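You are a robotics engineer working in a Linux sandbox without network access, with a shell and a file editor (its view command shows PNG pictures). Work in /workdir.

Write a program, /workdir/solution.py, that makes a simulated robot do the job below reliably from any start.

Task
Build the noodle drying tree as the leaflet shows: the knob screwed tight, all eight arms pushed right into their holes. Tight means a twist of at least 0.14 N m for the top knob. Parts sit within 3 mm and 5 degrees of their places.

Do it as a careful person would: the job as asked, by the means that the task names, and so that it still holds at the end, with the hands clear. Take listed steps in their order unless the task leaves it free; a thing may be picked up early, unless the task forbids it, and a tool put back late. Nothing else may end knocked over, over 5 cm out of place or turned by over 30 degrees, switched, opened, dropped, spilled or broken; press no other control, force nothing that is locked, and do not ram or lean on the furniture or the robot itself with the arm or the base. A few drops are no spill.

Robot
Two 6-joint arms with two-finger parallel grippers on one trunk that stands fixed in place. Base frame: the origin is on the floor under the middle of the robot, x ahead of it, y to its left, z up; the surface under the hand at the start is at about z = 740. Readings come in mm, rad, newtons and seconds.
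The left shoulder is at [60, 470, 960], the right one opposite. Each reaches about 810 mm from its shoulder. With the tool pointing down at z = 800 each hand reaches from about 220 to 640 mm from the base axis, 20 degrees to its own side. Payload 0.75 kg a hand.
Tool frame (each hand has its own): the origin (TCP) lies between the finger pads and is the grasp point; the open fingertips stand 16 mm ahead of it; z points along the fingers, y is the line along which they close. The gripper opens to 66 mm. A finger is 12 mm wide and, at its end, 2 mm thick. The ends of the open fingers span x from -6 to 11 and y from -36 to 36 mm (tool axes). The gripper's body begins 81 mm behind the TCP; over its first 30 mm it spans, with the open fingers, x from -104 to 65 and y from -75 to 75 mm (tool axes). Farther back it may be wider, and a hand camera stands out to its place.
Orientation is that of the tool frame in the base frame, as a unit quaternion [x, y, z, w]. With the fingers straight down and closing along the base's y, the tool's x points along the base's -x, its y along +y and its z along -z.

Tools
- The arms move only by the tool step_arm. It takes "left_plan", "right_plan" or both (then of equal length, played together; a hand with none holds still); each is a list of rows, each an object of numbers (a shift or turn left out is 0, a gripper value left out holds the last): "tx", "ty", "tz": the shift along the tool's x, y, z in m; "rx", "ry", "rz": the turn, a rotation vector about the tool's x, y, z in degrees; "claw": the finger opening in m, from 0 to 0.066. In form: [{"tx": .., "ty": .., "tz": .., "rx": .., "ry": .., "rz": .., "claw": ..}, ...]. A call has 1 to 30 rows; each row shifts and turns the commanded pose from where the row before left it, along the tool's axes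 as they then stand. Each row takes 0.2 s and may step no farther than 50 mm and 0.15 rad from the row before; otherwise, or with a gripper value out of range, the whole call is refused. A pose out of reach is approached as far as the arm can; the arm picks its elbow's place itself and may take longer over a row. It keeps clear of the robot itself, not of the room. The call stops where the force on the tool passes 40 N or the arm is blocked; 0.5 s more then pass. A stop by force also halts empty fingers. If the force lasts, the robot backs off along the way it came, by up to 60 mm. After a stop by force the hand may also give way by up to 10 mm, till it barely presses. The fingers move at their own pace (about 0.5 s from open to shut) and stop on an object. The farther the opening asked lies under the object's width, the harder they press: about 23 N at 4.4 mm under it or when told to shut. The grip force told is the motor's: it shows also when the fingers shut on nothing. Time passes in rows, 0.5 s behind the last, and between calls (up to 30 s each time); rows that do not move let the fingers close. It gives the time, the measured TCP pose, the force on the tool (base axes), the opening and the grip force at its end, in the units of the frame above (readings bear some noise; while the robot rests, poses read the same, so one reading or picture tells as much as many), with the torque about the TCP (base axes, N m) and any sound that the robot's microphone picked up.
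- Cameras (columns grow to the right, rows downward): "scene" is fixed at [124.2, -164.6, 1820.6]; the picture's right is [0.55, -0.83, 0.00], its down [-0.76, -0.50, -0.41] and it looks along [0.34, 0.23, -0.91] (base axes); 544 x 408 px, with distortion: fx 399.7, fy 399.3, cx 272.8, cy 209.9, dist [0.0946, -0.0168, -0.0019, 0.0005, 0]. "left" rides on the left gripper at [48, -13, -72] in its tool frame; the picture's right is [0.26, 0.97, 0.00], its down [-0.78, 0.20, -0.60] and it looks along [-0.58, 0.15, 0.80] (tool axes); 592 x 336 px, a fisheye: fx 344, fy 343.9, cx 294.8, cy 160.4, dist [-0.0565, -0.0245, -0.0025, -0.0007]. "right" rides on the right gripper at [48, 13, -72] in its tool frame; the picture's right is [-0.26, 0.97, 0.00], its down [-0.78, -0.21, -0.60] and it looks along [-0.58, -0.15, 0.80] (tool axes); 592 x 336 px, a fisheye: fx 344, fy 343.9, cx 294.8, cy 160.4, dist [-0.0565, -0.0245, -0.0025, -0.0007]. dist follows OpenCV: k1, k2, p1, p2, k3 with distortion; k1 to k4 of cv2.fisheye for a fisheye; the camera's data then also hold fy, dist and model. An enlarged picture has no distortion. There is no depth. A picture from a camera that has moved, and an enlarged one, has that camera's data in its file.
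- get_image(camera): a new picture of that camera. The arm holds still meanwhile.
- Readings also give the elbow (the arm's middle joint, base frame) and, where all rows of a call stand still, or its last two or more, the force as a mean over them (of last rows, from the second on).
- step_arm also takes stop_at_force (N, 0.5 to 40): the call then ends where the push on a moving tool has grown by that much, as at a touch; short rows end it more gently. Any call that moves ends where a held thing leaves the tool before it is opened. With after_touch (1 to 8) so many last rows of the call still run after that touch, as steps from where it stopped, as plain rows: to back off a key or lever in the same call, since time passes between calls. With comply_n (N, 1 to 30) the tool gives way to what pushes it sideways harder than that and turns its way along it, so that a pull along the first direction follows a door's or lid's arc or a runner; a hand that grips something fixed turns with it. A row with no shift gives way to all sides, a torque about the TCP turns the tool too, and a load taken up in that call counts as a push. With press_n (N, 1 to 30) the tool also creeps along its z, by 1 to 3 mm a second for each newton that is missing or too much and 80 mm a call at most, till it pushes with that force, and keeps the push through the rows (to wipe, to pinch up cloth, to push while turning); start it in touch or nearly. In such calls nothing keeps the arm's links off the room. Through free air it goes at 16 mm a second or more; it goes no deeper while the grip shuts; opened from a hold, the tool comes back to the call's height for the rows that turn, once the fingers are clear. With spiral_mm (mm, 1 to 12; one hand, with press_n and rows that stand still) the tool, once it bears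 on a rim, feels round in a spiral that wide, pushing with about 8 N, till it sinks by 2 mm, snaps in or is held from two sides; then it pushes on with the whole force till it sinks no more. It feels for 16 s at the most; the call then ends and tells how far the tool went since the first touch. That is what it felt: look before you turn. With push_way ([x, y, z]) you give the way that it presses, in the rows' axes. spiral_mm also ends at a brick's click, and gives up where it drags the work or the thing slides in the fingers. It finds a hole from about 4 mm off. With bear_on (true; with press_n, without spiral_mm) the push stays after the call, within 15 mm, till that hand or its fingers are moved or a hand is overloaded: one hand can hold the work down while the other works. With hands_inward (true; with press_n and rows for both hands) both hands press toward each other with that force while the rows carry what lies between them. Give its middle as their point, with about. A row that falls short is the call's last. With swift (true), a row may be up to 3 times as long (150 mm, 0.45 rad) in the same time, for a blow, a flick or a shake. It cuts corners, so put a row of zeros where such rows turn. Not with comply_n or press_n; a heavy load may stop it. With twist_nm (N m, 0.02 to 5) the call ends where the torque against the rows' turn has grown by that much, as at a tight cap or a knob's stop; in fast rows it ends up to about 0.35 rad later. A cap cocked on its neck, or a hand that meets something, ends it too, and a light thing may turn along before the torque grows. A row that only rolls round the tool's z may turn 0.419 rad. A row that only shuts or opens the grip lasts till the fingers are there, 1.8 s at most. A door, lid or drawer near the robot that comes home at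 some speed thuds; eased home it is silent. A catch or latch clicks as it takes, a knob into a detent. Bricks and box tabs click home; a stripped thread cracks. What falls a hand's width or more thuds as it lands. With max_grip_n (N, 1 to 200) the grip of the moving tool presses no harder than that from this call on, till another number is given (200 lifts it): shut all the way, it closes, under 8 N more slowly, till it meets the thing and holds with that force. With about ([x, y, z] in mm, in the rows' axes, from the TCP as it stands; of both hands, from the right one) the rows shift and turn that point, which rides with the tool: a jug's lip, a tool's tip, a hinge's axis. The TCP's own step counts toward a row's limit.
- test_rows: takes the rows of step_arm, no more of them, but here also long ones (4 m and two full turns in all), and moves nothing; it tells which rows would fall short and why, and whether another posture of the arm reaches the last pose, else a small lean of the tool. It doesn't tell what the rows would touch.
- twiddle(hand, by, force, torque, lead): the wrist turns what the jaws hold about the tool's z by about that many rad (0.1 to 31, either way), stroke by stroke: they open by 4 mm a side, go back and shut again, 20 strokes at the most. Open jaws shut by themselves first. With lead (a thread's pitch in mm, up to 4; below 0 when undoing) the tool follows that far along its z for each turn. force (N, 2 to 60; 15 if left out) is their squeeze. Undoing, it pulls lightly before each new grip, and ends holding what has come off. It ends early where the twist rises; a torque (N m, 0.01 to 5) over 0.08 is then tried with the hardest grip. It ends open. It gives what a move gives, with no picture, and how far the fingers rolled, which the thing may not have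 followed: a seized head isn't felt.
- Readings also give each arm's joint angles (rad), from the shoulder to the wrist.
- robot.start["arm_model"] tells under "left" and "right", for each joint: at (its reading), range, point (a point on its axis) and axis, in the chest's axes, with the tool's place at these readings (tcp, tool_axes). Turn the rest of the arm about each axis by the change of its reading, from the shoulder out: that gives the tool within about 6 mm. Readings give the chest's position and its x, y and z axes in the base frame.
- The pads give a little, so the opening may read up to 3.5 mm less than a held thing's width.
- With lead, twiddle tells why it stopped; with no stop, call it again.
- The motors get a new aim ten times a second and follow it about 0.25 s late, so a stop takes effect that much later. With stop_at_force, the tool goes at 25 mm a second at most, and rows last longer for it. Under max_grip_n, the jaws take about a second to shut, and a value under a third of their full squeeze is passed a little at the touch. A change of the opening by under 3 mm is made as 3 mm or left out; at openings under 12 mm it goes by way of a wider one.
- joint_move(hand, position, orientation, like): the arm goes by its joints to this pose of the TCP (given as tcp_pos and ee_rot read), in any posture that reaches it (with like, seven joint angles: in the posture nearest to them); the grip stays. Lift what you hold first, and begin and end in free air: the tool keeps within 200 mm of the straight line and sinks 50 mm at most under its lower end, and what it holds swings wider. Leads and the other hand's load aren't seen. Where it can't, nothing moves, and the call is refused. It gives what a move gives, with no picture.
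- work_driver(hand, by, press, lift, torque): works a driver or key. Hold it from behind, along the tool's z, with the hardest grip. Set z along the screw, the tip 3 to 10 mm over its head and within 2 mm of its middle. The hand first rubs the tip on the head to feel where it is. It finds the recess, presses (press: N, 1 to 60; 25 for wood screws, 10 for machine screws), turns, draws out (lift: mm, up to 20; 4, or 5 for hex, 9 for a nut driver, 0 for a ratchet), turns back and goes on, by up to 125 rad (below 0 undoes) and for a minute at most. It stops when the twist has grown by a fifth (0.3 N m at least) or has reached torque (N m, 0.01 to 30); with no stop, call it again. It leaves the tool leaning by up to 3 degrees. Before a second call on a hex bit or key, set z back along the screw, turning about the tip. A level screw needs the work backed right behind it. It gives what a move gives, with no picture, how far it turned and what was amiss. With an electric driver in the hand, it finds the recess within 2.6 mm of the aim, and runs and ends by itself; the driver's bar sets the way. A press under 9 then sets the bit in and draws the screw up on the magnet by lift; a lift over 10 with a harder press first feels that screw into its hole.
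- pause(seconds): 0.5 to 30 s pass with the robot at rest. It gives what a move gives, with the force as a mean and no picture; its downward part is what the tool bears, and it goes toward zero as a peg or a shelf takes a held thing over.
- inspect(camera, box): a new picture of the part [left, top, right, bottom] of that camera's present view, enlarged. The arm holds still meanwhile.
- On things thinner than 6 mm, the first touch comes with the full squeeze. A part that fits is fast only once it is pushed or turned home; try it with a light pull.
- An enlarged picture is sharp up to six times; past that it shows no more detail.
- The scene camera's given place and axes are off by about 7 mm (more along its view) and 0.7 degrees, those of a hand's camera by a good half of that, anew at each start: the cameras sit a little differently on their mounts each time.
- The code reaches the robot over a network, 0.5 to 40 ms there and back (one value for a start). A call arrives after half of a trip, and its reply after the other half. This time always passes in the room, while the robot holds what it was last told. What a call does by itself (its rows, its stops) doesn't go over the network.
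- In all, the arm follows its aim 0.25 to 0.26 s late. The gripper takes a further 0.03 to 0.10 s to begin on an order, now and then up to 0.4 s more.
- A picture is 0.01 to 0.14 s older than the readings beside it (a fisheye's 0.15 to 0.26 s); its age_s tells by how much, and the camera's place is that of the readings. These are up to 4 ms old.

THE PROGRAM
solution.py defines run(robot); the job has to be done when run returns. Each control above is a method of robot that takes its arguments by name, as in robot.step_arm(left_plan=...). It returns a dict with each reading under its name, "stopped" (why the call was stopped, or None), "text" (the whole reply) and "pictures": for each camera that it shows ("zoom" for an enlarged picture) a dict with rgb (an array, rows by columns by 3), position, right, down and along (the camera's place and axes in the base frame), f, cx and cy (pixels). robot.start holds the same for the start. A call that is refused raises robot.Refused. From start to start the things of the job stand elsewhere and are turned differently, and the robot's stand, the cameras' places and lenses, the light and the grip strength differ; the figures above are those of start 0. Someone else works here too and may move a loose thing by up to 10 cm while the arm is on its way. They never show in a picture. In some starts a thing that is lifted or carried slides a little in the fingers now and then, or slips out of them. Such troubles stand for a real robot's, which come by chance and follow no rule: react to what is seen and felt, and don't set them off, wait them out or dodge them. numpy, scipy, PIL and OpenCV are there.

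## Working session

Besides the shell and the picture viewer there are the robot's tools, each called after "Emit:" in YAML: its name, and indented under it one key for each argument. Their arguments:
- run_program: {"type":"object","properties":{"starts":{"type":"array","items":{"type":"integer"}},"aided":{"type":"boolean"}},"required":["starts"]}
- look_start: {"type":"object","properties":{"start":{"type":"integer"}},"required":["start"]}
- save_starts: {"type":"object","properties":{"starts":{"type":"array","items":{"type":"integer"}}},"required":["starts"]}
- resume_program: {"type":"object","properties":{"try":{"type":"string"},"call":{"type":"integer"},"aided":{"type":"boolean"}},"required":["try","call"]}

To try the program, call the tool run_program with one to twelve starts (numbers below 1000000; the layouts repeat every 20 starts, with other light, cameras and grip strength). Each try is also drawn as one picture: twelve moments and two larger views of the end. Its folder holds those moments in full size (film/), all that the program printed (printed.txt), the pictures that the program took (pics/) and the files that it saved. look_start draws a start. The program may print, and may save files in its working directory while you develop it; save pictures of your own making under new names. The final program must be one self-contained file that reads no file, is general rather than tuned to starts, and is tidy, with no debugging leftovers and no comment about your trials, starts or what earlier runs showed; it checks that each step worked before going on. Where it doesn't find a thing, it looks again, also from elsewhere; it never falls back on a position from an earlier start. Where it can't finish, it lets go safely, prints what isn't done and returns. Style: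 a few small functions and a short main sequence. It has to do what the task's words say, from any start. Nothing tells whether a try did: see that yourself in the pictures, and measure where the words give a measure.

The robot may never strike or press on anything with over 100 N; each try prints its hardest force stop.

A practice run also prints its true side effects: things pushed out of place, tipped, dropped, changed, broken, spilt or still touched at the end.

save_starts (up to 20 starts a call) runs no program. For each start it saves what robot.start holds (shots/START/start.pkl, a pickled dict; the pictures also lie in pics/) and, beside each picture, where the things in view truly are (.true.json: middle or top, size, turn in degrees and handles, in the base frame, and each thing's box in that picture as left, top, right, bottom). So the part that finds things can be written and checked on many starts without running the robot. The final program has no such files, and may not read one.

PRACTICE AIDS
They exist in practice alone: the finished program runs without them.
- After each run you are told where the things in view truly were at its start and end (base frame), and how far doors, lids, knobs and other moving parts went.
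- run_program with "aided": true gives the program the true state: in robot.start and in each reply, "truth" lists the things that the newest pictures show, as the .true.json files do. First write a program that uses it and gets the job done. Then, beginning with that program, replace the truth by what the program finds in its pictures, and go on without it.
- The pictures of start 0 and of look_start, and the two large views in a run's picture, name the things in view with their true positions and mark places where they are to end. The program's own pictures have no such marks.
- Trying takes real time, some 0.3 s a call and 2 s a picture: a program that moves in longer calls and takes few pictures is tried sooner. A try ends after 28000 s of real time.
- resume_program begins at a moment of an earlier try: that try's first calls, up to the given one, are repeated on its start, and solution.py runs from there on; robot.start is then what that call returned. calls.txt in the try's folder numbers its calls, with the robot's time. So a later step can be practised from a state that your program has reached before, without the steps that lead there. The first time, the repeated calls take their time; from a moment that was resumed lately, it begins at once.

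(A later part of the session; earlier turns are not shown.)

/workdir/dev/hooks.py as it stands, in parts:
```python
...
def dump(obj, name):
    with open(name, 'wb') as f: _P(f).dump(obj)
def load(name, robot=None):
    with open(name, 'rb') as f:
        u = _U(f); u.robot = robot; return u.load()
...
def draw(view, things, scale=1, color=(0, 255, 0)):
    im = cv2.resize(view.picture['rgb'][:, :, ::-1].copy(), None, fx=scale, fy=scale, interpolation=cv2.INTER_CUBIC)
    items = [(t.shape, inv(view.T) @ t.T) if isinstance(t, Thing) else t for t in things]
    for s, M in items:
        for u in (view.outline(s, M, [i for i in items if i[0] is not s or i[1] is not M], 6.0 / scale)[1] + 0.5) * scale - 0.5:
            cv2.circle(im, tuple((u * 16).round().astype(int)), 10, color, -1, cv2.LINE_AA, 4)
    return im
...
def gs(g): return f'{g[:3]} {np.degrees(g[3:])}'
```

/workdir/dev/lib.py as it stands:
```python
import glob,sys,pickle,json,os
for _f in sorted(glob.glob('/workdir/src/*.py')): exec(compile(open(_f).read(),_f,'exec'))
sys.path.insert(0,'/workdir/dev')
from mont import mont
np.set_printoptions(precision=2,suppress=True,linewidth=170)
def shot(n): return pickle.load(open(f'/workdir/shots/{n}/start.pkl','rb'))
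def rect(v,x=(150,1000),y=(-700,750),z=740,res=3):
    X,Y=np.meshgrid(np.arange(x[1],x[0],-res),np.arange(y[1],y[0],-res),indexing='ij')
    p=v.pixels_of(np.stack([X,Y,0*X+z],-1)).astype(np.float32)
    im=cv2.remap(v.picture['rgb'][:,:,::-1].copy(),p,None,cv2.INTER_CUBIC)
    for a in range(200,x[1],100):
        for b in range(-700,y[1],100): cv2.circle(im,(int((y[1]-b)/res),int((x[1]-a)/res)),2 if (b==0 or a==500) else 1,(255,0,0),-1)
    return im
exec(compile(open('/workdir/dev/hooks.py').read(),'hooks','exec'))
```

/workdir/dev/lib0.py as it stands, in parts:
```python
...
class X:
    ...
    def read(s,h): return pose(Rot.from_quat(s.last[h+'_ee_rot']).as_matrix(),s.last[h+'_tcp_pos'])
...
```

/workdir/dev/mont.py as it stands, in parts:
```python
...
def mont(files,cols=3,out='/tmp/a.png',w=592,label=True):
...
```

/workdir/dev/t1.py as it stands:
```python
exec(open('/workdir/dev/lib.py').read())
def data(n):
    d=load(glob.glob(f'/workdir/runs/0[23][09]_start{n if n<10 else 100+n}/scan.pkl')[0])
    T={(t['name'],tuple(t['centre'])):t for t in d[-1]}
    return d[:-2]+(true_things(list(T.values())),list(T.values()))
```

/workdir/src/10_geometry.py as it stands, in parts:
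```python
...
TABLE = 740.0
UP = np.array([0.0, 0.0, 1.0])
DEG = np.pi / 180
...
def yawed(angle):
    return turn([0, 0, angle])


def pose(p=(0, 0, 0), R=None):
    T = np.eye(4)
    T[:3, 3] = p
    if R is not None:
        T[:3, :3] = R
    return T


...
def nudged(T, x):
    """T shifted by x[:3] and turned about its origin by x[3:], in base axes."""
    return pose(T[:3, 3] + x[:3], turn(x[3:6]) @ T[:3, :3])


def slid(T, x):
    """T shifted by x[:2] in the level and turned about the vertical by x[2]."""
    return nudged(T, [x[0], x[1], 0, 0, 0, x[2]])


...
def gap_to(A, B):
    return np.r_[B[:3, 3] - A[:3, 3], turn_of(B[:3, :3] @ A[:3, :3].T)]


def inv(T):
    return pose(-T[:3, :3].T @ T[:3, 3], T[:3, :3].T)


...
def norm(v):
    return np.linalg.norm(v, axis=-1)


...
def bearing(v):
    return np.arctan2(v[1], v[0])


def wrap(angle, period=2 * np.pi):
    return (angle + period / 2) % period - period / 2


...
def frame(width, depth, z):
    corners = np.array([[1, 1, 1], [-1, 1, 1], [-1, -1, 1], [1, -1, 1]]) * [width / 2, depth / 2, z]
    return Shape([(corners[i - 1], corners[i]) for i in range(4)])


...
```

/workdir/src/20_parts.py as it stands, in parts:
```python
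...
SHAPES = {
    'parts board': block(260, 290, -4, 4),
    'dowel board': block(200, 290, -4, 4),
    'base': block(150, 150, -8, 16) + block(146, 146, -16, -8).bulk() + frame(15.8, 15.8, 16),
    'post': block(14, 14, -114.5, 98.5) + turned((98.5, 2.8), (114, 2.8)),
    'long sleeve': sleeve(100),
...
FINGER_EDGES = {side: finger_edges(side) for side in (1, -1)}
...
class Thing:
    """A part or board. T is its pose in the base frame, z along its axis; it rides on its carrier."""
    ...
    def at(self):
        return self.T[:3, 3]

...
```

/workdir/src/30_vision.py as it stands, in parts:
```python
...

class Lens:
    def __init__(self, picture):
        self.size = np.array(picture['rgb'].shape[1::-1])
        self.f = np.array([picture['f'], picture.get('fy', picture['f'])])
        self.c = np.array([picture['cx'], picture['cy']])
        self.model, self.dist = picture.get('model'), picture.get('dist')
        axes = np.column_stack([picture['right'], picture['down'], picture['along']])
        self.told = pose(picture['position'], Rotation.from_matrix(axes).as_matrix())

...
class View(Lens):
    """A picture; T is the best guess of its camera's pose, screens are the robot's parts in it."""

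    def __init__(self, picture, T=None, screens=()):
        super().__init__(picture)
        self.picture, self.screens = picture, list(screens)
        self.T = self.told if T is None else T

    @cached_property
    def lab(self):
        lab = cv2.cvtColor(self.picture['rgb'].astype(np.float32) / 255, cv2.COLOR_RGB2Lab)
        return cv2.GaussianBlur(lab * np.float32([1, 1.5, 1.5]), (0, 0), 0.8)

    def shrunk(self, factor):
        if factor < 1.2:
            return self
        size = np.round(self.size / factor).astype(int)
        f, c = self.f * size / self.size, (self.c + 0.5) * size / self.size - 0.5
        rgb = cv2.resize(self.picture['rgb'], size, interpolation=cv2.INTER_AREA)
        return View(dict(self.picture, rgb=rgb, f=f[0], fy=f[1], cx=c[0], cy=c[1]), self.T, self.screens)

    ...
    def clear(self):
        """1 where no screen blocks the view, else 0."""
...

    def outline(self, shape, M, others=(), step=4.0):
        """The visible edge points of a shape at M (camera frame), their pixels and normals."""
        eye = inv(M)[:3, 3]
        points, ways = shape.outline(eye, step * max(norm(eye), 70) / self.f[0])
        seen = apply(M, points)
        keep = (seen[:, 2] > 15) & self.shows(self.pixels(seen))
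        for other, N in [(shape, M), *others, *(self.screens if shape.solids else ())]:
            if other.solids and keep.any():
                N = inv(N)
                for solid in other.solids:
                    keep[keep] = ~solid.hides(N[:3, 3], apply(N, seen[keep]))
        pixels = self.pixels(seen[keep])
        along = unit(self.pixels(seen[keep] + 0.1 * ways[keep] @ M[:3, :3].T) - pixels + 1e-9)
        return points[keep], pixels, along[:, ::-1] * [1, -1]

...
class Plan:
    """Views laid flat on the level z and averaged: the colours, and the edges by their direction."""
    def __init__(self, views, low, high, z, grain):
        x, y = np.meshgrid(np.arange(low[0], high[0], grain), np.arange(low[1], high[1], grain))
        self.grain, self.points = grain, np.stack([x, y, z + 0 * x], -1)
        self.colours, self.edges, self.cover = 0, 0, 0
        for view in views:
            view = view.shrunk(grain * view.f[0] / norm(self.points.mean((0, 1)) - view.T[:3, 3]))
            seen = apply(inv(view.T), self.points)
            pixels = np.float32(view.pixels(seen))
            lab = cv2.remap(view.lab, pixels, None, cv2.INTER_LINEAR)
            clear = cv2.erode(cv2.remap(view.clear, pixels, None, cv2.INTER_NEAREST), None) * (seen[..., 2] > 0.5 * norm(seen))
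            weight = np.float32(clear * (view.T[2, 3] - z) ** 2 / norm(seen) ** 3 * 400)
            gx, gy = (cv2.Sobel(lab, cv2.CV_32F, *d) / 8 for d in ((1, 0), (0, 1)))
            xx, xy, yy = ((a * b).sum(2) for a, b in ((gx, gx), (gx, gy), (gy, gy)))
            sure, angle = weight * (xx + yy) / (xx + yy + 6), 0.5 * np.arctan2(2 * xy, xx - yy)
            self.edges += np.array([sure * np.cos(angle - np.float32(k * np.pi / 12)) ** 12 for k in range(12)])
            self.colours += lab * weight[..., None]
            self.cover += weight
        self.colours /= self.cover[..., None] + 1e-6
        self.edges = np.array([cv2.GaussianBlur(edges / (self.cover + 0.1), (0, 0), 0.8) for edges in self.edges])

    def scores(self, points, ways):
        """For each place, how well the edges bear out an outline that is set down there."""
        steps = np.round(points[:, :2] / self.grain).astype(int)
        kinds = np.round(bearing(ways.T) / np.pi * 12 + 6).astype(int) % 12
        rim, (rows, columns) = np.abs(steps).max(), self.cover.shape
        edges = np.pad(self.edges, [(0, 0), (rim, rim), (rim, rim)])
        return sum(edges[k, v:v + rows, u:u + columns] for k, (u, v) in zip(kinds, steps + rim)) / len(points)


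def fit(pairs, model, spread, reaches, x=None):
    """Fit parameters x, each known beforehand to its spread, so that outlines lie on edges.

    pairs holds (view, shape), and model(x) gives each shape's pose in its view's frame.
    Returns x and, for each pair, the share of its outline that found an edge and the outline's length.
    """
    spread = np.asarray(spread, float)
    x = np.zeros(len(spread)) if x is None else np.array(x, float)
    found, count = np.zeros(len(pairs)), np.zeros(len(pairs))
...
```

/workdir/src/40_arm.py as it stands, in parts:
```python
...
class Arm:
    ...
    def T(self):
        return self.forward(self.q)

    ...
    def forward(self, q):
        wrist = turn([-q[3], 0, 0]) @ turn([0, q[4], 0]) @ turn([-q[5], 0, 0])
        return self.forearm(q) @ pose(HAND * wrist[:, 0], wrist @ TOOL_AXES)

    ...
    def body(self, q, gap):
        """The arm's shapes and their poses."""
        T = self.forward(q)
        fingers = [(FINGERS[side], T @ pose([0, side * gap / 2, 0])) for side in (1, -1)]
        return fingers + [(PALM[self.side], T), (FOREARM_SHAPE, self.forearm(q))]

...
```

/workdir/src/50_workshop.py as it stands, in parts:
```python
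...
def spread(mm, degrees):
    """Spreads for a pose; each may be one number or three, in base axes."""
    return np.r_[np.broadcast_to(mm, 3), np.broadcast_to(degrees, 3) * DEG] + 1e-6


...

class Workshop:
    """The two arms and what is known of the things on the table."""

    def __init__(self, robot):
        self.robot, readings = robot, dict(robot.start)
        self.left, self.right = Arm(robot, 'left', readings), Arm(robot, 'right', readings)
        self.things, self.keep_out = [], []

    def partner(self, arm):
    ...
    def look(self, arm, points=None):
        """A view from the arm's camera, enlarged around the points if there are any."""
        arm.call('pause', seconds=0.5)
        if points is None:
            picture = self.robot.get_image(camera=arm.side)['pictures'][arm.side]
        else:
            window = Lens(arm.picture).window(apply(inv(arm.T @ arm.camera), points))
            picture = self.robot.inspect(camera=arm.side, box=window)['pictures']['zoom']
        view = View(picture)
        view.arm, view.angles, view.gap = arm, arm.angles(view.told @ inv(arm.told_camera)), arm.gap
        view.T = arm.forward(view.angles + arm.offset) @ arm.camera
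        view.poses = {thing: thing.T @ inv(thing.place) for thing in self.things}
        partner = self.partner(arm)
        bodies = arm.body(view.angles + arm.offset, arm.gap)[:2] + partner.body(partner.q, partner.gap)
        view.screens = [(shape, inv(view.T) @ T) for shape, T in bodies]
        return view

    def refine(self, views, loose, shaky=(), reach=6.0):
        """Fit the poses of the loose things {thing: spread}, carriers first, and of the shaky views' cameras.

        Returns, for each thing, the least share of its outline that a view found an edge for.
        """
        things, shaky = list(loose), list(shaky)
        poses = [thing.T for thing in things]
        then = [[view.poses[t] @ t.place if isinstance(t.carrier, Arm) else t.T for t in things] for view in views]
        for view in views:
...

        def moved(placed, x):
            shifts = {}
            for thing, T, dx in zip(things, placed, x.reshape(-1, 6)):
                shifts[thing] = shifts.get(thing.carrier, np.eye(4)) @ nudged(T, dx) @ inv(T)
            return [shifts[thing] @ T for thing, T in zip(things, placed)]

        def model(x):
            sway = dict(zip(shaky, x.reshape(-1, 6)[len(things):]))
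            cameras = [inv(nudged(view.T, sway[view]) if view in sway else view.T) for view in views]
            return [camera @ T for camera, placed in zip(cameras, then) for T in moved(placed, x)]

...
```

```bash
cd /workdir; cat > /tmp/a.py <<'E'
exec(open('/workdir/dev/t1.py').read())
ims=[]
def spot(P,sign,w,d,yaws):
    r=int(np.hypot(w,d)/2/P.grain)+4; g=np.arange(-r,r+1)*P.grain; X=np.stack(np.meshgrid(g,g),-1); best=[]
    C=np.log(cv2.cvtColor(P.colours/np.float32([1,1.5,1.5]),cv2.COLOR_Lab2RGB)+.02); ok=(P.cover>0.05)
    m=C[...,0]-C[...,1]; m=np.float32(np.clip(sign*(m-np.median(m[ok]))/.15,0,1)-.4)*ok
    for a in yaws:
        out=(np.abs(X@yawed(a*DEG)[:2,:2])-[w/2,d/2]).max(-1)
        k=np.float32(out<0)/(out<0).sum()-np.float32((out>0)&(out<30))/((out>0)&(out<30)).sum()*.7
        S=cv2.filter2D(m,-1,k,borderType=cv2.BORDER_CONSTANT)
        i=np.unravel_index(S.argmax(),S.shape); best.append((S[i],a,P.points[i][:2],S))
    s,a,p,_=max(best,key=lambda b:b[0]); S=np.max([b[3] for b in best],0); 
    return s,a,p,S[norm(P.points[...,:2]-p)>150].max()
for n in range(20):
    shop,views,extra,scene,sweep,th,raw=data(n); t0=time.time()
    out=[]
    for kind,z,w,d,yaws,tint,ys,vs in (('parts board',748,260,290,range(-30,31,5),-1,(-50,650),views[:8]),('dowel board',748,200,290,range(-30,31,5),-1,(-600,100),views[8:]),('base',772,150,150,range(0,90,5),1,(-300,300),views)):
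        P=Plan(vs,(200,ys[0]),(800,ys[1]),z,8)
        s,a,p,s2=spot(P,tint,w,d,yaws); t=[t for t in th if t.kind==kind][0]
        out.append(f'{kind[:5]} {s:.2f}/{s2:.2f} {(p-t.at[:2]).round()} {np.degrees(wrap(a*DEG-bearing(t.T[:3,0]),np.pi/2)):.0f}')
    print(n,*out,'%.1f'%(time.time()-t0))
E
python3 /tmp/a.py
```

```text
0 parts 0.63/0.18 [  1. -26.] -5 dowel 0.53/0.12 [-9. -0.] 5 base 0.45/0.26 [ -6. -10.] 13 0.4
1 parts 0.50/0.15 [ 11. -10.] 0 dowel 0.56/0.32 [-30. -12.] 1 base 0.46/0.10 [3. 0.] -7 0.3
2 parts 0.63/0.21 [5. 2.] 0 dowel 0.68/0.33 [-15.   0.] -3 base 0.63/0.08 [-11.  -1.] -2 0.3
3 parts 0.49/0.28 [ -3. -26.] 5 dowel 0.68/0.16 [18. -1.] -0 base 0.54/0.21 [-12.  -9.] 8 0.3
4 parts 0.46/0.41 [53. -2.] 0 dowel 0.67/0.47 [-0. -6.] -1 base 0.54/0.18 [-11.  -5.] 7 0.3
5 parts 0.53/0.20 [ 6. -5.] 1 dowel 0.47/0.16 [-15.  13.] -6 base 0.42/0.23 [ -3. -28.] 22 0.3
6 parts 0.53/0.22 [-18.   9.] 4 dowel 0.57/0.19 [-13.   4.] 1 base 0.46/0.06 [-8.  5.] 13 0.3
7 parts 0.65/0.18 [4. 3.] 0 dowel 0.52/0.19 [-10.   2.] -6 base 0.49/0.28 [-12.   7.] 1 0.3
8 parts 0.56/0.20 [-3. 28.] 7 dowel 0.55/0.18 [  1. -15.] 6 base 0.45/0.23 [ 0. 10.] 2 0.3
9 parts 0.53/0.16 [13. -8.] -5 dowel 0.60/0.21 [20. -5.] -8 base 0.52/0.14 [-10.  -2.] -11 0.3
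10 parts 0.56/0.15 [11. 10.] -3 dowel 0.71/0.45 [-7.  2.] -3 base 0.58/0.10 [-13. -13.] -5 0.3
11 parts 0.49/0.43 [42.  4.] 3 dowel 0.66/0.39 [-11.   4.] -0 base 0.57/0.09 [-10.  -7.] -8 0.3
12 parts 0.46/0.21 [ 54. -29.] -18 dowel 0.58/0.36 [ -6. -16.] -2 base 0.42/0.12 [-2.  8.] -13 0.3
13 parts 0.63/0.20 [-1.  6.] 5 dowel 0.55/0.26 [-18.  26.] 5 base 0.44/0.24 [-17.  -1.] 29 0.3
14 parts 0.47/0.22 [ 4. -3.] -4 dowel 0.61/0.21 [-12.   7.] -2 base 0.38/0.29 [ 13. -26.] 16 0.3
15 parts 0.58/0.22 [-10.  -2.] 0 dowel 0.61/0.27 [13.  1.] 1 base 0.60/0.08 [-3. -7.] 1 0.3
16 parts 0.53/0.16 [-5. -8.] -5 dowel 0.68/0.18 [-3.  3.] -0 base 0.51/0.07 [-11.  -9.] -4 0.3
17 parts 0.36/0.16 [ 33. -10.] 10 dowel 0.61/0.26 [-4. -6.] 1 base 0.42/0.35 [ -4. -26.] -1 0.3
18 parts 0.50/0.28 [4. 0.] -5 dowel 0.63/0.15 [-3.  2.] 5 base 0.47/0.30 [-29. -35.] 31 0.3
19 parts 0.54/0.33 [-11. -30.] 0 dowel 0.64/0.40 [3. 6.] 0 base 0.57/0.02 [ 3. -2.] -1 0.3
```

```bash
cd /workdir; python3 - <<'E'
p='src/50_workshop.py'; s=open(p).read()
old=s[s.index("        view.T = arm.forward(view.angles + arm.offset) @ arm.camera\n"):s.index("    def refine(self")]
new='''        view.poses = {thing: thing.T @ inv(thing.place) for thing in self.things}
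        partner = self.partner(arm)
        view.beside = partner.body(partner.q, partner.gap)
        return placed(view)

'''
s=s.replace(old,new)
s=s.replace('''class Workshop:''','''def placed(view):
    """A hand's view, placed by its arm's calibration."""
    q = view.angles + view.arm.offset
    view.T = view.arm.forward(q) @ view.arm.camera
    view.screens = [(shape, inv(view.T) @ T) for shape, T in view.arm.body(q, view.gap)[:2] + view.beside]
    return view


class Workshop:''')
s=s.replace("def moved(placed, x):","def moved(stood, x):").replace("zip(things, placed, x.reshape","zip(things, stood, x.reshape").replace("for thing, T in zip(things, placed)]","for thing, T in zip(things, stood)]").replace("for camera, placed in zip(cameras, then) for T in moved(placed, x)","for camera, stood in zip(cameras, then) for T in moved(stood, x)")
open(p,'w').write(s)
p='src/30_vision.py'; s=open(p).read()
old=s[s.index("    @cached_property\n    def clear"):s.index("    def outline(self, shape, M")]
s=s.replace(old,old.replace("    @cached_property\n",""))
s=s.replace("cv2.remap(view.clear, ","cv2.remap(view.clear(), ")
s=s.replace('''    def scores(self, points, ways):''','''    def redness(self):
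        rgb = cv2.cvtColor(self.colours / LAB_WEIGHTS, cv2.COLOR_Lab2RGB) + 0.02
        redness = np.log(rgb[..., 0] / rgb[..., 1])
        return np.where(self.cover > 0.05, redness - np.median(redness[self.cover > 0.05]), 0)

    def scores(self, points, ways):''')
s=s.replace("lab * np.float32([1, 1.5, 1.5])","lab * LAB_WEIGHTS").replace("class Lens:","LAB_WEIGHTS = np.float32([1, 1.5, 1.5])\n\n\nclass Lens:")
open(p,'w').write(s)
E
cat > src/55_survey.py <<'E'


# ---------------------------------------------------------------- the survey

def spot_slab(views, kind, tint, low, high, yaws):
    """A board or the base, found by being redder (tint 1) or bluer (tint -1) than the table."""
    corners = SHAPES[kind].solids[0].corners
    plan = Plan(views, low, high, TABLE + np.ptp(SHAPES[kind].solids[0].corners[:, 2]), 8)
    likeness = np.float32(np.clip(tint * plan.redness() / 0.15, 0, 1) - 0.4 * (plan.cover > 0.05))
    grid, options = np.stack(np.meshgrid(*[np.arange(-30, 31) * 8] * 2), -1), []
    for yaw in np.radians(yaws):
        beyond = (np.abs(grid @ yawed(yaw)[:2, :2]) - corners.max(0)[:2]).max(-1)
        inside, rim = beyond < 0, (beyond > 0) & (beyond < 30)
        scores = cv2.filter2D(likeness, -1, inside / inside.sum() - 0.7 * rim / rim.sum(), borderType=cv2.BORDER_CONSTANT)
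        options.append((scores.max(), yaw, plan.points.reshape(-1, 3)[scores.argmax()]))
    _, yaw, (x, y, _) = max(options, key=lambda option: option[0])
    return Thing(kind, pose([x, y, TABLE - SHAPES[kind].corners[:, 2].min()], yawed(yaw)))


def calibrate(shop, views, things, stages, x=None):
    """Fit the joints' offsets, the cameras' mounts and the things' places to the views."""
    arms, stood = (shop.left, shop.right), [thing.T for thing in things]
    spreads = np.r_[np.tile(np.r_[np.full(6, 2 * DEG), spread(4, 0.3)], 2), np.tile([50, 50, 0.3], len(things))]
    x = np.r_[np.ravel([np.r_[arm.offset, gap_to(arm.told_camera, arm.camera)] for arm in arms]), np.zeros(3 * len(things))]

    def model(x):
        errors = dict(zip(arms, x[:24].reshape(2, 12)))
        poses, seen = [slid(T, dx) for T, dx in zip(stood, x[24:].reshape(-1, 3))], []
        for view in views:
            tool = inv(nudged(view.arm.told_camera, errors[view.arm][6:]))
            room = tool @ inv(view.arm.forward(view.angles + errors[view.arm][:6]))
            seen += [room @ T for T in poses] + [tool @ pose([0, side * view.gap / 2, 0]) for side in FINGER_EDGES]
        return seen

    shapes = [thing.shape for thing in things] + list(FINGER_EDGES.values())
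    for factor, reaches in stages:
        coarse = [view.shrunk(factor) for view in views]
        x, found, count = fit([(view, shape) for view in coarse for shape in shapes], model, spreads, reaches, x)
        for arm, errors in zip(arms, x[:24].reshape(2, 12)):
            arm.offset, arm.camera = errors[:6], nudged(arm.told_camera, errors[6:])
        views = [placed(view) for view in views]
    for thing, T, dx in zip(things, stood, x[24:].reshape(-1, 3)):
        thing.T = slid(T, dx)
    return found.reshape(len(views), -1), count.reshape(len(views), -1)
E
cat >> dev/t1.py <<'E'
_data = data
def data(n):
    d = _data(n)
    for v in d[1] + d[2] + d[4]: v.beside = [(s, v.T @ M) for s, M in v.screens[2:]]
    return d
def pmap(f, items):
    import multiprocessing as mp
    cv2.setNumThreads(1)
    with mp.Pool(2) as p:
        for r in p.imap(f, items): print(r, flush=True)
E
cat > /tmp/a.py <<'E'
import os; os.environ['OPENBLAS_NUM_THREADS']='1'
exec(open('/workdir/dev/t1.py').read())
def one(n):
    shop,views,extra,scene,sweep,th,raw=data(n); t0=time.time(); out=f'{n}'
    def err(things): return ' '.join(f"{(t.at-u.at)[:2].round(1)} {np.degrees(wrap(bearing(t.T[:3,0])-bearing(u.T[:3,0]),np.pi/2)):.1f}" for t in things for u in th if u.kind==t.kind)
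    for stages in [(12,(6,5,4,3))],[(8,(6,4,3))],[(4,(6,4,3)),(2,(4,3)),(1,(4,3,2))]:
        things=[spot_slab(views[:8],'parts board',-1,(200,-50),(800,650),range(-30,31,5)),spot_slab(views[8:],'dowel board',-1,(200,-600),(800,100),range(-30,31,5)),spot_slab(views,'base',1,(200,-300),(800,300),range(0,90,5))]
        out+='\n    spot '+err(things)
        f,c=calibrate(shop,views,things,stages); out+=' -> '+err(things)
    out+=f"\n    found {((f*c)[:,:3].sum(1)/c[:,:3].sum(1))} fingers {f[:8,3:].mean(0)} {f[8:,3:].mean(0)} t={time.time()-t0:.0f}"
    for a in shop.left,shop.right: out+=f'\n    {np.degrees(a.offset)} {gs(gap_to(a.told_camera,a.camera))}'
    shop.things=things
    for v in sweep: placed(v)
    dump((shop,views,extra,scene,sweep,th,raw),f'/tmp/cal{n}.pkl')
    return out
pmap(one,[4,5,13,18])
E
python3 /tmp/a.py
```

```text
4
    spot [53. -2.] 0.0 [-0.2 -5.5] -0.9 [-3. -5.] 7.0 -> [75.8 -2.2] -0.4 [1.4 3.6] 1.5 [-8.9 -3.7] -2.2
    spot [ 53. -10.] 5.0 [-0.2  2.5] -0.9 [-3. -5.] 2.0 -> [37.8  4.6] 3.6 [-4.1 10.2] 1.2 [-6.8  4.5] -0.5
    spot [53. -2.] 0.0 [-0.2 10.5] -0.9 [-3.  3.] 2.0 -> [64.8  3.3] 0.3 [4.8 2.3] -0.0 [4.6 2.2] 0.5
    found [0.56 0.31 0.28 0.34 0.53 0.47 0.38 0.64 0.53 0.75 0.61 0.57 0.62 0.63 0.55 0.56] fingers [0.77 0.76] [0.76 0.69] t=3
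    [-0.4  -0.33  0.37 -0.15 -0.79  0.46] [-5.29  1.2   5.03] [-0.24 -0.41 -0.16]
    [ 0.48 -0.58  0.55 -2.   -1.96 -0.61] [ 7.02 -0.03 -2.78] [-0.36 -0.65  0.34]
5
    spot [ 6.  -4.9] 1.0 [-15.  13.] -6.0 [-15.4  13.5] -6.4 [ -3. -28.] 22.0 -> [-10.1  -3.8] 1.4 [4.8 5.5] -0.1 [4.5 6. ] -0.5 [-9.8 -6.8] 4.6
    spot [-2.  -4.9] 1.0 [1. 5.] -1.0 [0.6 5.5] -1.4 [ 13. -28.] 22.0 -> [-8.5 -0.8] 1.0 [3.5 5.9] 1.5 [3.1 6.4] 1.1 [-7.4  1.5] 2.6
    spot [-2.  -4.9] 1.0 [1. 5.] -1.0 [0.6 5.5] -1.4 [ 13. -28.] 22.0 -> [0.4 4.1] 1.1 [5.2 2.8] 1.0 [4.8 3.3] 0.6 [ 5.2 -2.8] 8.6
    found [0.54 0.8  0.53 0.47 0.41 0.39 0.46 0.5  0.44 0.48 0.68 0.27 0.33 0.3  0.31 0.21] fingers [0.76 0.77] [0.78 0.79] t=3
    [-0.78 -0.45  0.39  0.6   1.17  0.7 ] [-2.69  2.61  5.36] [ 0.3  -0.51 -0.06]
    [-2.13  0.59 -1.26  4.44 -0.15  3.05] [-0.39 -2.66  0.24] [-0.25 -0.04 -0.18]
13
    spot [-1.  6.] 5.0 [-18.  26.] 4.8 [-17.  -9.] 19.0 -> [17.9  1.7] -6.7 [ 8.1 -2.7] -0.6 [ 4.1 -2.4] -3.9
    spot [15. -2.] 0.0 [6. 2.] -0.2 [-1. -9.] -1.0 -> [-4.3 -5. ] 3.1 [1.2 4.6] 1.0 [-4.9  1.7] 1.8
    spot [-1. -2.] 0.0 [-2.  2.] -0.2 [-9. -1.] -1.0 -> [2.1 0.1] 0.2 [ 3.5 -0.6] 0.2 [ 3.4 -0.6] 0.2
    found [0.71 0.8  0.77 0.55 0.67 0.67 0.54 0.67 0.66 0.58 0.52 0.58 0.57 0.63 0.64 0.69] fingers [0.83 0.83] [0.78 0.78] t=3
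    [-0.74 -0.18 -0.11  1.45  0.12 -2.28] [-1.94 -1.16  0.24] [ 0.07 -0.11 -0.  ]
    [-1.61  0.16 -0.12  4.56 -1.39 -2.92] [ 1.13 -2.75 -2.07] [ 0.24 -0.29  0.24]
18
    spot [4. 0.] -5.0 [-3.4  2.2] 4.6 [-29. -35.] 31.0 -> [0.6 5.9] -1.4 [ 0.7 -6.5] -0.8 [-34.5 -57.3] 35.2
    spot [-4.  8.] 0.0 [-3.4 -5.8] -0.4 [-29. -43.] 31.0 -> [-0.9 12. ] 0.4 [  1.9 -10. ] -1.7 [-31.6 -62.5] 33.2
    spot [-4.  8.] 0.0 [-3.4 -5.8] -0.4 [-29. -35.] 31.0 -> [-3.8  0.9] 0.0 [-5.1  0.1] 0.0 [-34.5 -60.8] 16.5
    found [0.58 0.68 0.57 0.52 0.42 0.37 0.38 0.35 0.46 0.75 0.57 0.51 0.39 0.37 0.41 0.53] fingers [0.79 0.79] [0.76 0.78] t=3
    [ 0.98 -0.31  0.31 -2.48  1.11  1.  ] [-0.71 -2.3   3.49] [-0.22 -0.11 -0.35]
    [-0.67 -0.18  0.11  1.83  1.01  0.87] [-0.15  2.14  1.72] [-0.3   0.39  0.35]
```

```bash
cd /workdir; cat >> dev/t1.py <<'E'
def up(im, k=1): return cv2.resize(np.ascontiguousarray(im.transpose(1,0,2)[::-1,::-1]),None,fx=k,fy=k,interpolation=cv2.INTER_CUBIC)
def planim(P): return up((cv2.cvtColor(P.colours/LAB_WEIGHTS,cv2.COLOR_Lab2BGR)*255).astype(np.uint8))
def grey(m): return up(np.repeat(np.uint8(np.clip(m,0,1)*255)[...,None],3,2))
E
cat > /tmp/a.py <<'E'
exec(open('/workdir/dev/t1.py').read())
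ims=[]
for n in 4,5,18:
    shop,views,extra,scene,sweep,th,raw=load(f'/tmp/cal{n}.pkl')
    P=Plan(views,(150,-550),(850,650),760,3)
    ims+=[planim(P),grey(.5+P.redness()/.5),grey(P.edges.max(0))]
mont(ims,3,w=600)
E
python3 /tmp/a.py
```

```text
(no output)
```

View /tmp/a.png

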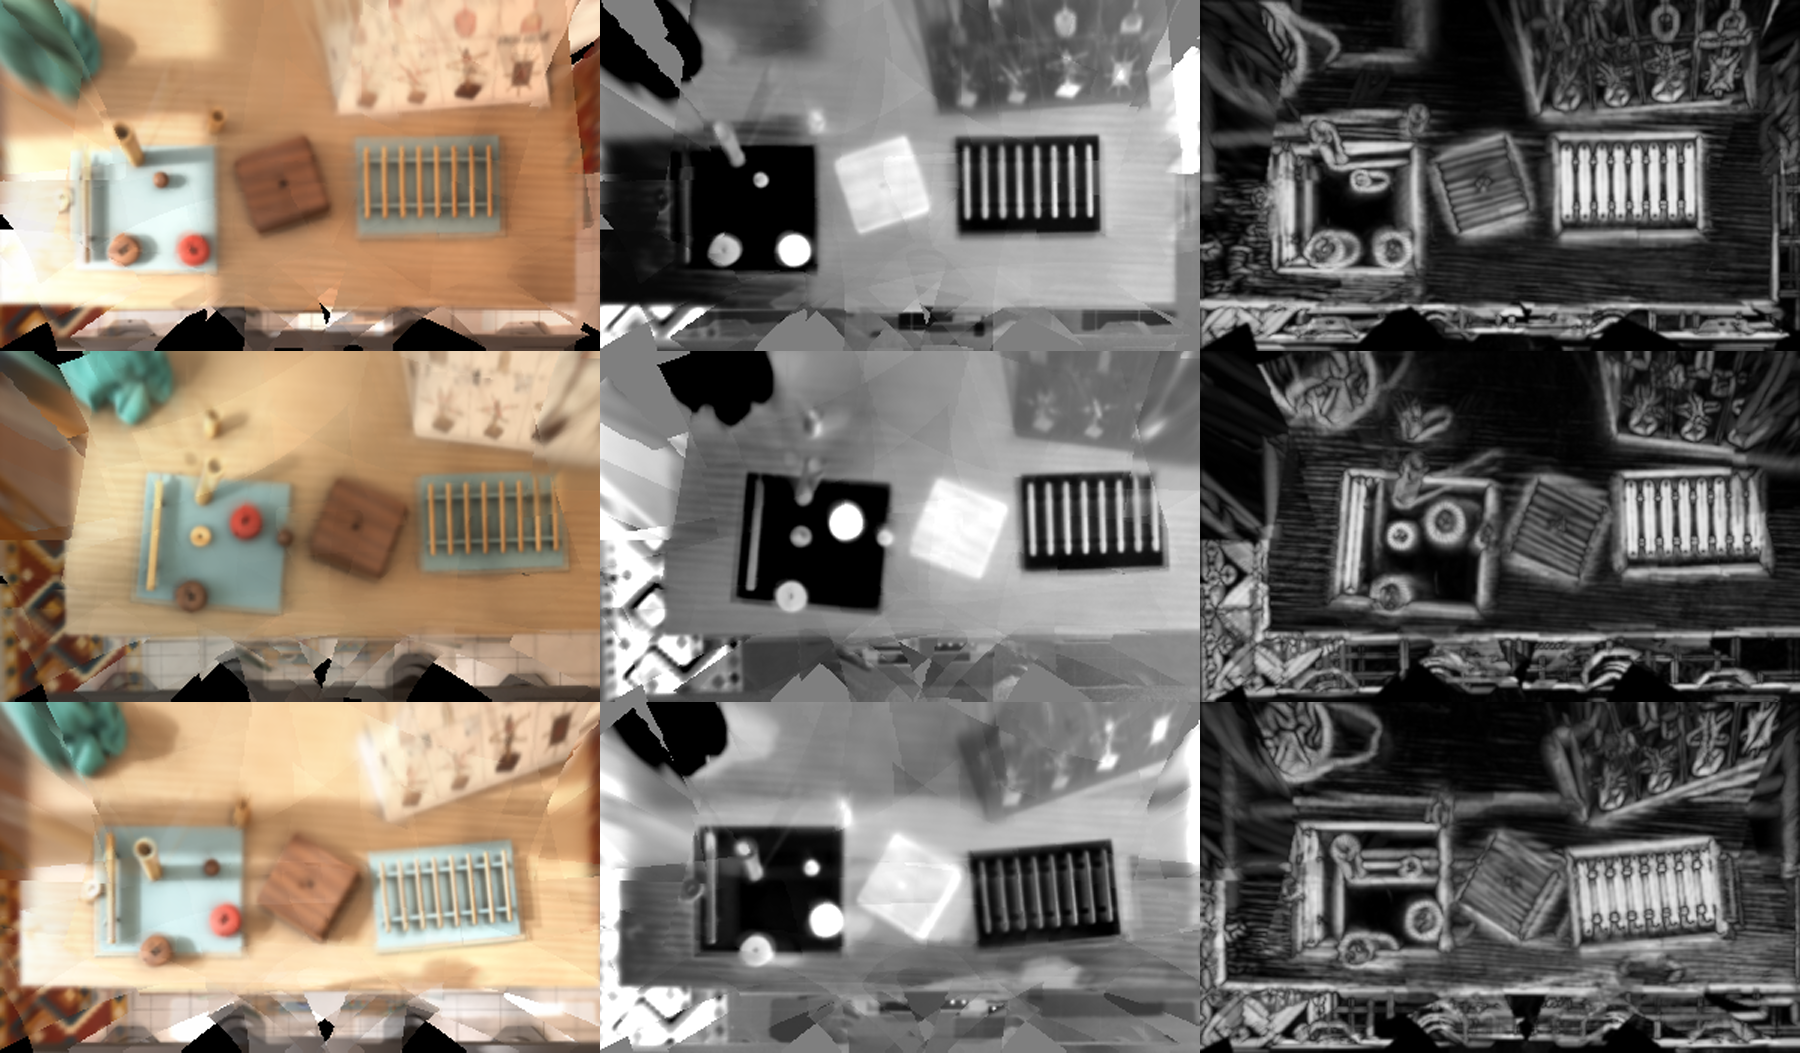

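```bash
cd /workdir; python3 - <<'E'
p='src/30_vision.py'; s=open(p).read()
old=s[s.index("    def redness(self):"):s.index("def fit(pairs")]
new='''    def redness(self):
        rgb = cv2.cvtColor(self.colours / LAB_WEIGHTS, cv2.COLOR_Lab2RGB) + 0.02
        return np.log(rgb[..., 0] / rgb[..., 1])

    def reddening(self):
        """For 24 directions: how surely the colour grows redder that way."""
        gx, gy = (cv2.Sobel(self.redness(), cv2.CV_32F, *d) / 8 for d in ((1, 0), (0, 1)))
        scale = cv2.erode(np.float32(self.cover > 0.05), None) / np.sqrt(gx ** 2 + gy ** 2 + 0.03 ** 2)
        return np.array([scale * (gx * np.cos(a) + gy * np.sin(a)) for a in np.arange(24) * np.pi / 12])

    def scores(self, edges, points, ways):
        """For each place, how well the edges bear out an outline that is set down there."""
        steps = np.round(points[:, :2] / self.grain).astype(int)
        kinds = np.round(bearing(ways.T) / np.pi * 12 + 6).astype(int) % len(edges)
        rim, (rows, columns) = np.abs(steps).max(), self.cover.shape
        edges = np.pad(edges, [(0, 0), (rim, rim), (rim, rim)])
        return sum(edges[k, v:v + rows, u:u + columns] for k, (u, v) in zip(kinds, steps + rim)) / len(points)


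'''
s=s.replace(old,new)
open(p,'w').write(s)
p='src/55_survey.py'; s=open(p).read()
old=s[s.index("def spot_slab"):s.index("def calibrate")]
new='''def spot_slab(views, kind, tint, low, high, yaws):
    """A board or the base, found by being redder (tint 1) or bluer (tint -1) than the table."""
    width, depth, height = np.ptp(SHAPES[kind].solids[0].corners, axis=0)
    plan = Plan(views, low, high, TABLE + height, 6)
    edges, (points, ways), options = tint * plan.reddening(), frame(width, depth, 0).outline(UP, 6), []
    for R in map(yawed, np.radians(yaws)):
        scores = plan.scores(edges, points @ R.T, ways @ R.T)
        options.append((scores.max(), R, plan.points.reshape(-1, 3)[scores.argmax()]))
    score, R, (x, y, _) = max(options, key=lambda option: option[0])
    thing = Thing(kind, pose([x, y, TABLE - SHAPES[kind].corners[:, 2].min()], R))
    thing.score = score
    return thing


'''
s=s.replace(old,new)
open(p,'w').write(s)
E
cat > dev/t2.py <<'E'
import os; os.environ['OPENBLAS_NUM_THREADS']='1'
exec(open('/workdir/dev/t1.py').read())
def one(n):
    shop,views,extra,scene,sweep,th,raw=data(n); t0=time.time(); out=f'{n}'
    def err(things): return ' '.join(f"{(t.at-u.at)[:2].round(1)} {np.degrees(wrap(bearing(t.T[:3,0])-bearing(u.T[:3,0]),np.pi/2)):.1f}" for t in things for u in [u for u in th if u.kind==t.kind][:1])
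    for k,stages in enumerate(([(12,(6,5,4,3)),(8,(5,4,3))],[(6,(6,4,3)),(3,(6,4,3)),(2,(4,3)),(1,(4,3,2))])):
        things=[spot_slab(views[:8],'parts board',-1,(200,-50),(800,650),range(-30,31,3)),spot_slab(views[8:],'dowel board',-1,(200,-600),(800,100),range(-30,31,3)),spot_slab(views,'base',1,(200,-300),(800,300),range(0,90,3))]
        if k==0: out+=f' spot {np.array([t.score for t in things])} '+err(things)
        f,c=calibrate(shop,views,things,stages)
    out+='\n   -> '+err(things)
    f1=(f*c)[:,:3].sum(1)/c[:,:3].sum(1)
    out+=f" found {f1.mean():.2f} min {f1.min():.2f} fingers {f[:8,3:].mean():.2f} {f[8:,3:].mean():.2f} maxoff {np.degrees(np.abs(np.r_[shop.left.offset,shop.right.offset]).max()):.1f} t={time.time()-t0:.0f}"
    shop.things=things
    for v in sweep: placed(v)
    dump((shop,views,extra,scene,sweep,th,raw),f'/tmp/cal{n}.pkl')
    return out
pmap(one,range(20))
E
python3 dev/t2.py
```

```text
0 spot [0.64 0.7  0.53] [  7. -26.] -3.0 [-3.1  3.5] -0.5 [ -6. -24.] 1.0
   -> [-4.8  3.2] 0.3 [-1.4  2.4] 0.4 [-3.   3.6] -0.1 found 0.65 min 0.55 fingers 0.77 0.78 maxoff 3.1 t=4
1 spot [0.63 0.61 0.51] [15. -2.] 0.0 [-14.5   2.5] -7.0 [3. 4.] -4.0
   -> [-3.3  5.5] 1.2 [6.5 4.9] 0.7 [2.1 5.3] 1.2 found 0.61 min 0.40 fingers 0.81 0.79 maxoff 4.0 t=4
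2 spot [0.75 0.86 0.65] [5. 2.] 0.0 [-8.9  4. ] -2.2 [-9. -7.] 0.0
   -> [5.  0.4] 0.2 [ 6.1 -0.2] 0.1 [ 6.  -0.2] 0.0 found 0.62 min 0.32 fingers 0.70 0.78 maxoff 1.8 t=4
3 spot [0.41 0.82 0.62] [-13. -62.] -3.0 [17.6  4.8] -1.1 [-4. -5.] 5.0
   -> [-3.6 -0.3] -0.2 [-6.1 -1.5] -0.5 [-4.3 -1.3] -0.3 found 0.62 min 0.46 fingers 0.75 0.75 maxoff 3.2 t=4
4 spot [0.63 0.85 0.54] [-7. -8.] -3.0 [  1.8 -11.5] -0.9 [-11.  -3.] 0.0
   -> [2.  2.7] 0.1 [4.8 2.2] -0.1 [4.5 1.9] 0.5 found 0.59 min 0.40 fingers 0.76 0.73 maxoff 2.0 t=4
5 spot [0.81 0.73 0.55] [ 8.  -4.9] 0.0 [-17.  17.] -4.0 [-9. -6.] -2.0
   -> [0.  3.6] 1.0 [4.4 2.8] 1.0 [1.7 3. ] 0.5 found 0.56 min 0.18 fingers 0.76 0.78 maxoff 4.4 t=4
6 spot [0.51 0.75 0.44] [-30.    9.1] 6.0 [-7.1  5.6] -0.4 [-10.  19.] -2.0
   -> [10.7 -5.2] -1.0 [ 2.6 -7. ] -0.8 [ 6.1 -6.9] -0.5 found 0.62 min 0.46 fingers 0.79 0.77 maxoff 3.9 t=4
7 spot [0.74 0.7  0.59] [-2. -1.] 0.0 [ -8.4 -14.5] 2.1 [-6. -1.] 0.0
   -> [5.4 5. ] 0.9 [7.9 4.3] 0.2 [8.2 4.2] 0.1 found 0.59 min 0.40 fingers 0.76 0.80 maxoff 2.7 t=4
8 spot [0.5  0.66 0.52] [-7.  22.3] 1.0 [-1. 35.] 6.0 [  6. -14.] 5.0
   -> [9.8 1.5] 0.8 [8.8 1.3] -0.1 [10.1  1.6] -0.6 found 0.58 min 0.38 fingers 0.77 0.71 maxoff 4.3 t=4
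9 spot [0.66 0.52 0.58] [ 5. 12.] -3.0 [14.2 -9.4] -5.6 [-4.  4.] -5.0
   -> [7.5 4.7] 1.0 [11.   4.3] -0.6 [12.7  4.3] 0.1 found 0.51 min 0.17 fingers 0.75 0.70 maxoff 6.7 t=4
10 spot [0.59 0.91 0.57] [ 9.  24.3] 1.0 [-3.  0.] 0.2 [-11.  -1.] 2.0
   -> [ 8.3 -2.6] -0.1 [ 3.7 -3.4] -0.7 [ 7. -4.] 0.1 found 0.63 min 0.45 fingers 0.81 0.77 maxoff 3.4 t=4
11 spot [0.56 0.85 0.64] [30.  -0.5] 5.0 [-10.9   9.5] -0.5 [-12.   3.] -2.0
   -> [1.5 1.4] 0.5 [ 1.3 -0.6] -0.2 [ 0.8 -0. ] -0.2 found 0.62 min 0.45 fingers 0.71 0.74 maxoff 2.2 t=4
12 spot [0.47 0.8  0.6 ] [  0.  -13.2] -1.0 [ -4.5 -20.1] -2.0 [-8.  6.] -1.0
   -> [4.3 0.8] 0.3 [3.9 0. ] -0.1 [ 5.3 -0.7] -0.3 found 0.63 min 0.38 fingers 0.77 0.75 maxoff 2.4 t=4
13 spot [0.6  0.76 0.45] [-3. 10.] 0.0 [-22.  28.] 3.8 [ -87. -247.] -10.0
   -> [2.1 0.1] 0.2 [ 3.5 -0.6] 0.2 [ 3.4 -0.6] 0.2 found 0.64 min 0.52 fingers 0.83 0.78 maxoff 4.6 t=4
14 spot [0.53 0.84 0.67] [ 0.  -5.1] -2.0 [-5.8  2.8] -0.5 [-1.  2.] -2.0
   -> [ 3.3 -1.1] -0.6 [ 0.6 -3.2] -0.3 [ 3.  -3.1] -0.6 found 0.60 min 0.33 fingers 0.75 0.78 maxoff 2.3 t=4
15 spot [0.8  0.76 0.56] [-2.  6.] 0.0 [10.9 -7.1] 2.0 [1. 7.] 4.0
   -> [ 1.7 -0.3] 0.1 [-1.7 -0.6] -0.4 [ 0.1 -0.6] -0.6 found 0.68 min 0.48 fingers 0.75 0.79 maxoff 2.5 t=4
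16 spot [0.62 0.9  0.6 ] [  3. -18.] -3.0 [-4.9 -0.6] 1.7 [-11. -13.] -2.0
   -> [0.7 2.9] 0.5 [4.5 3.4] 0.2 [3.5 2.6] 0.8 found 0.62 min 0.44 fingers 0.77 0.77 maxoff 2.9 t=4
17 spot [0.38 0.78 0.45] [ 7. 22.] -12.0 [ 0.2 -9.5] 2.0 [  4. -24.] -4.0
   -> [10.  -4.1] -0.4 [ 5.7 -5.3] -1.1 [ 9.9 -5. ] -0.9 found 0.53 min 0.30 fingers 0.76 0.71 maxoff 4.4 t=4
18 spot [0.52 0.83 0.56] [  4. -54.] 0.0 [0.6 8.2] 0.6 [ -9. -19.] 1.0
   -> [-3.7  1. ] -0.0 [-4.8 -0.5] -0.0 [-4.5  0.3] -0.2 found 0.64 min 0.53 fingers 0.78 0.77 maxoff 2.5 t=4
19 spot [0.61 0.8  0.52] [-19. -34.] 0.0 [ 3. 26.] 0.0 [ 1. -6.] -8.0
   -> [-5.6  3.1] 0.0 [-4.4  2.4] 0.1 [-4.8  2.4] 0.4 found 0.59 min 0.39 fingers 0.71 0.75 maxoff 4.4 t=4
```

```bash
cd /workdir; cat > /tmp/a.py <<'E'
exec(open('/workdir/dev/t1.py').read())
ims=[]
for n in 5,9:
    shop,views,extra,scene,sweep,th,raw=load(f'/tmp/cal{n}.pkl')
    print(np.degrees(shop.left.offset),np.degrees(shop.right.offset))
    ims+=[draw(v,shop.things+[(FINGER_EDGES[s],inv(v.arm.camera)@pose([0,s*v.gap/2,0])) for s in (1,-1)]) for v in views[8:]]
mont(ims,4,w=480)
E
python3 /tmp/a.py
```

```text
[-0.71 -0.47  0.43  0.6   1.15  0.68] [-2.12  0.6  -1.23  4.39 -0.08  2.98]
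[-1.49 -0.06 -0.46  1.92 -0.69  4.59] [ 2.38 -0.17 -0.74 -6.67 -1.04 -1.69]
```

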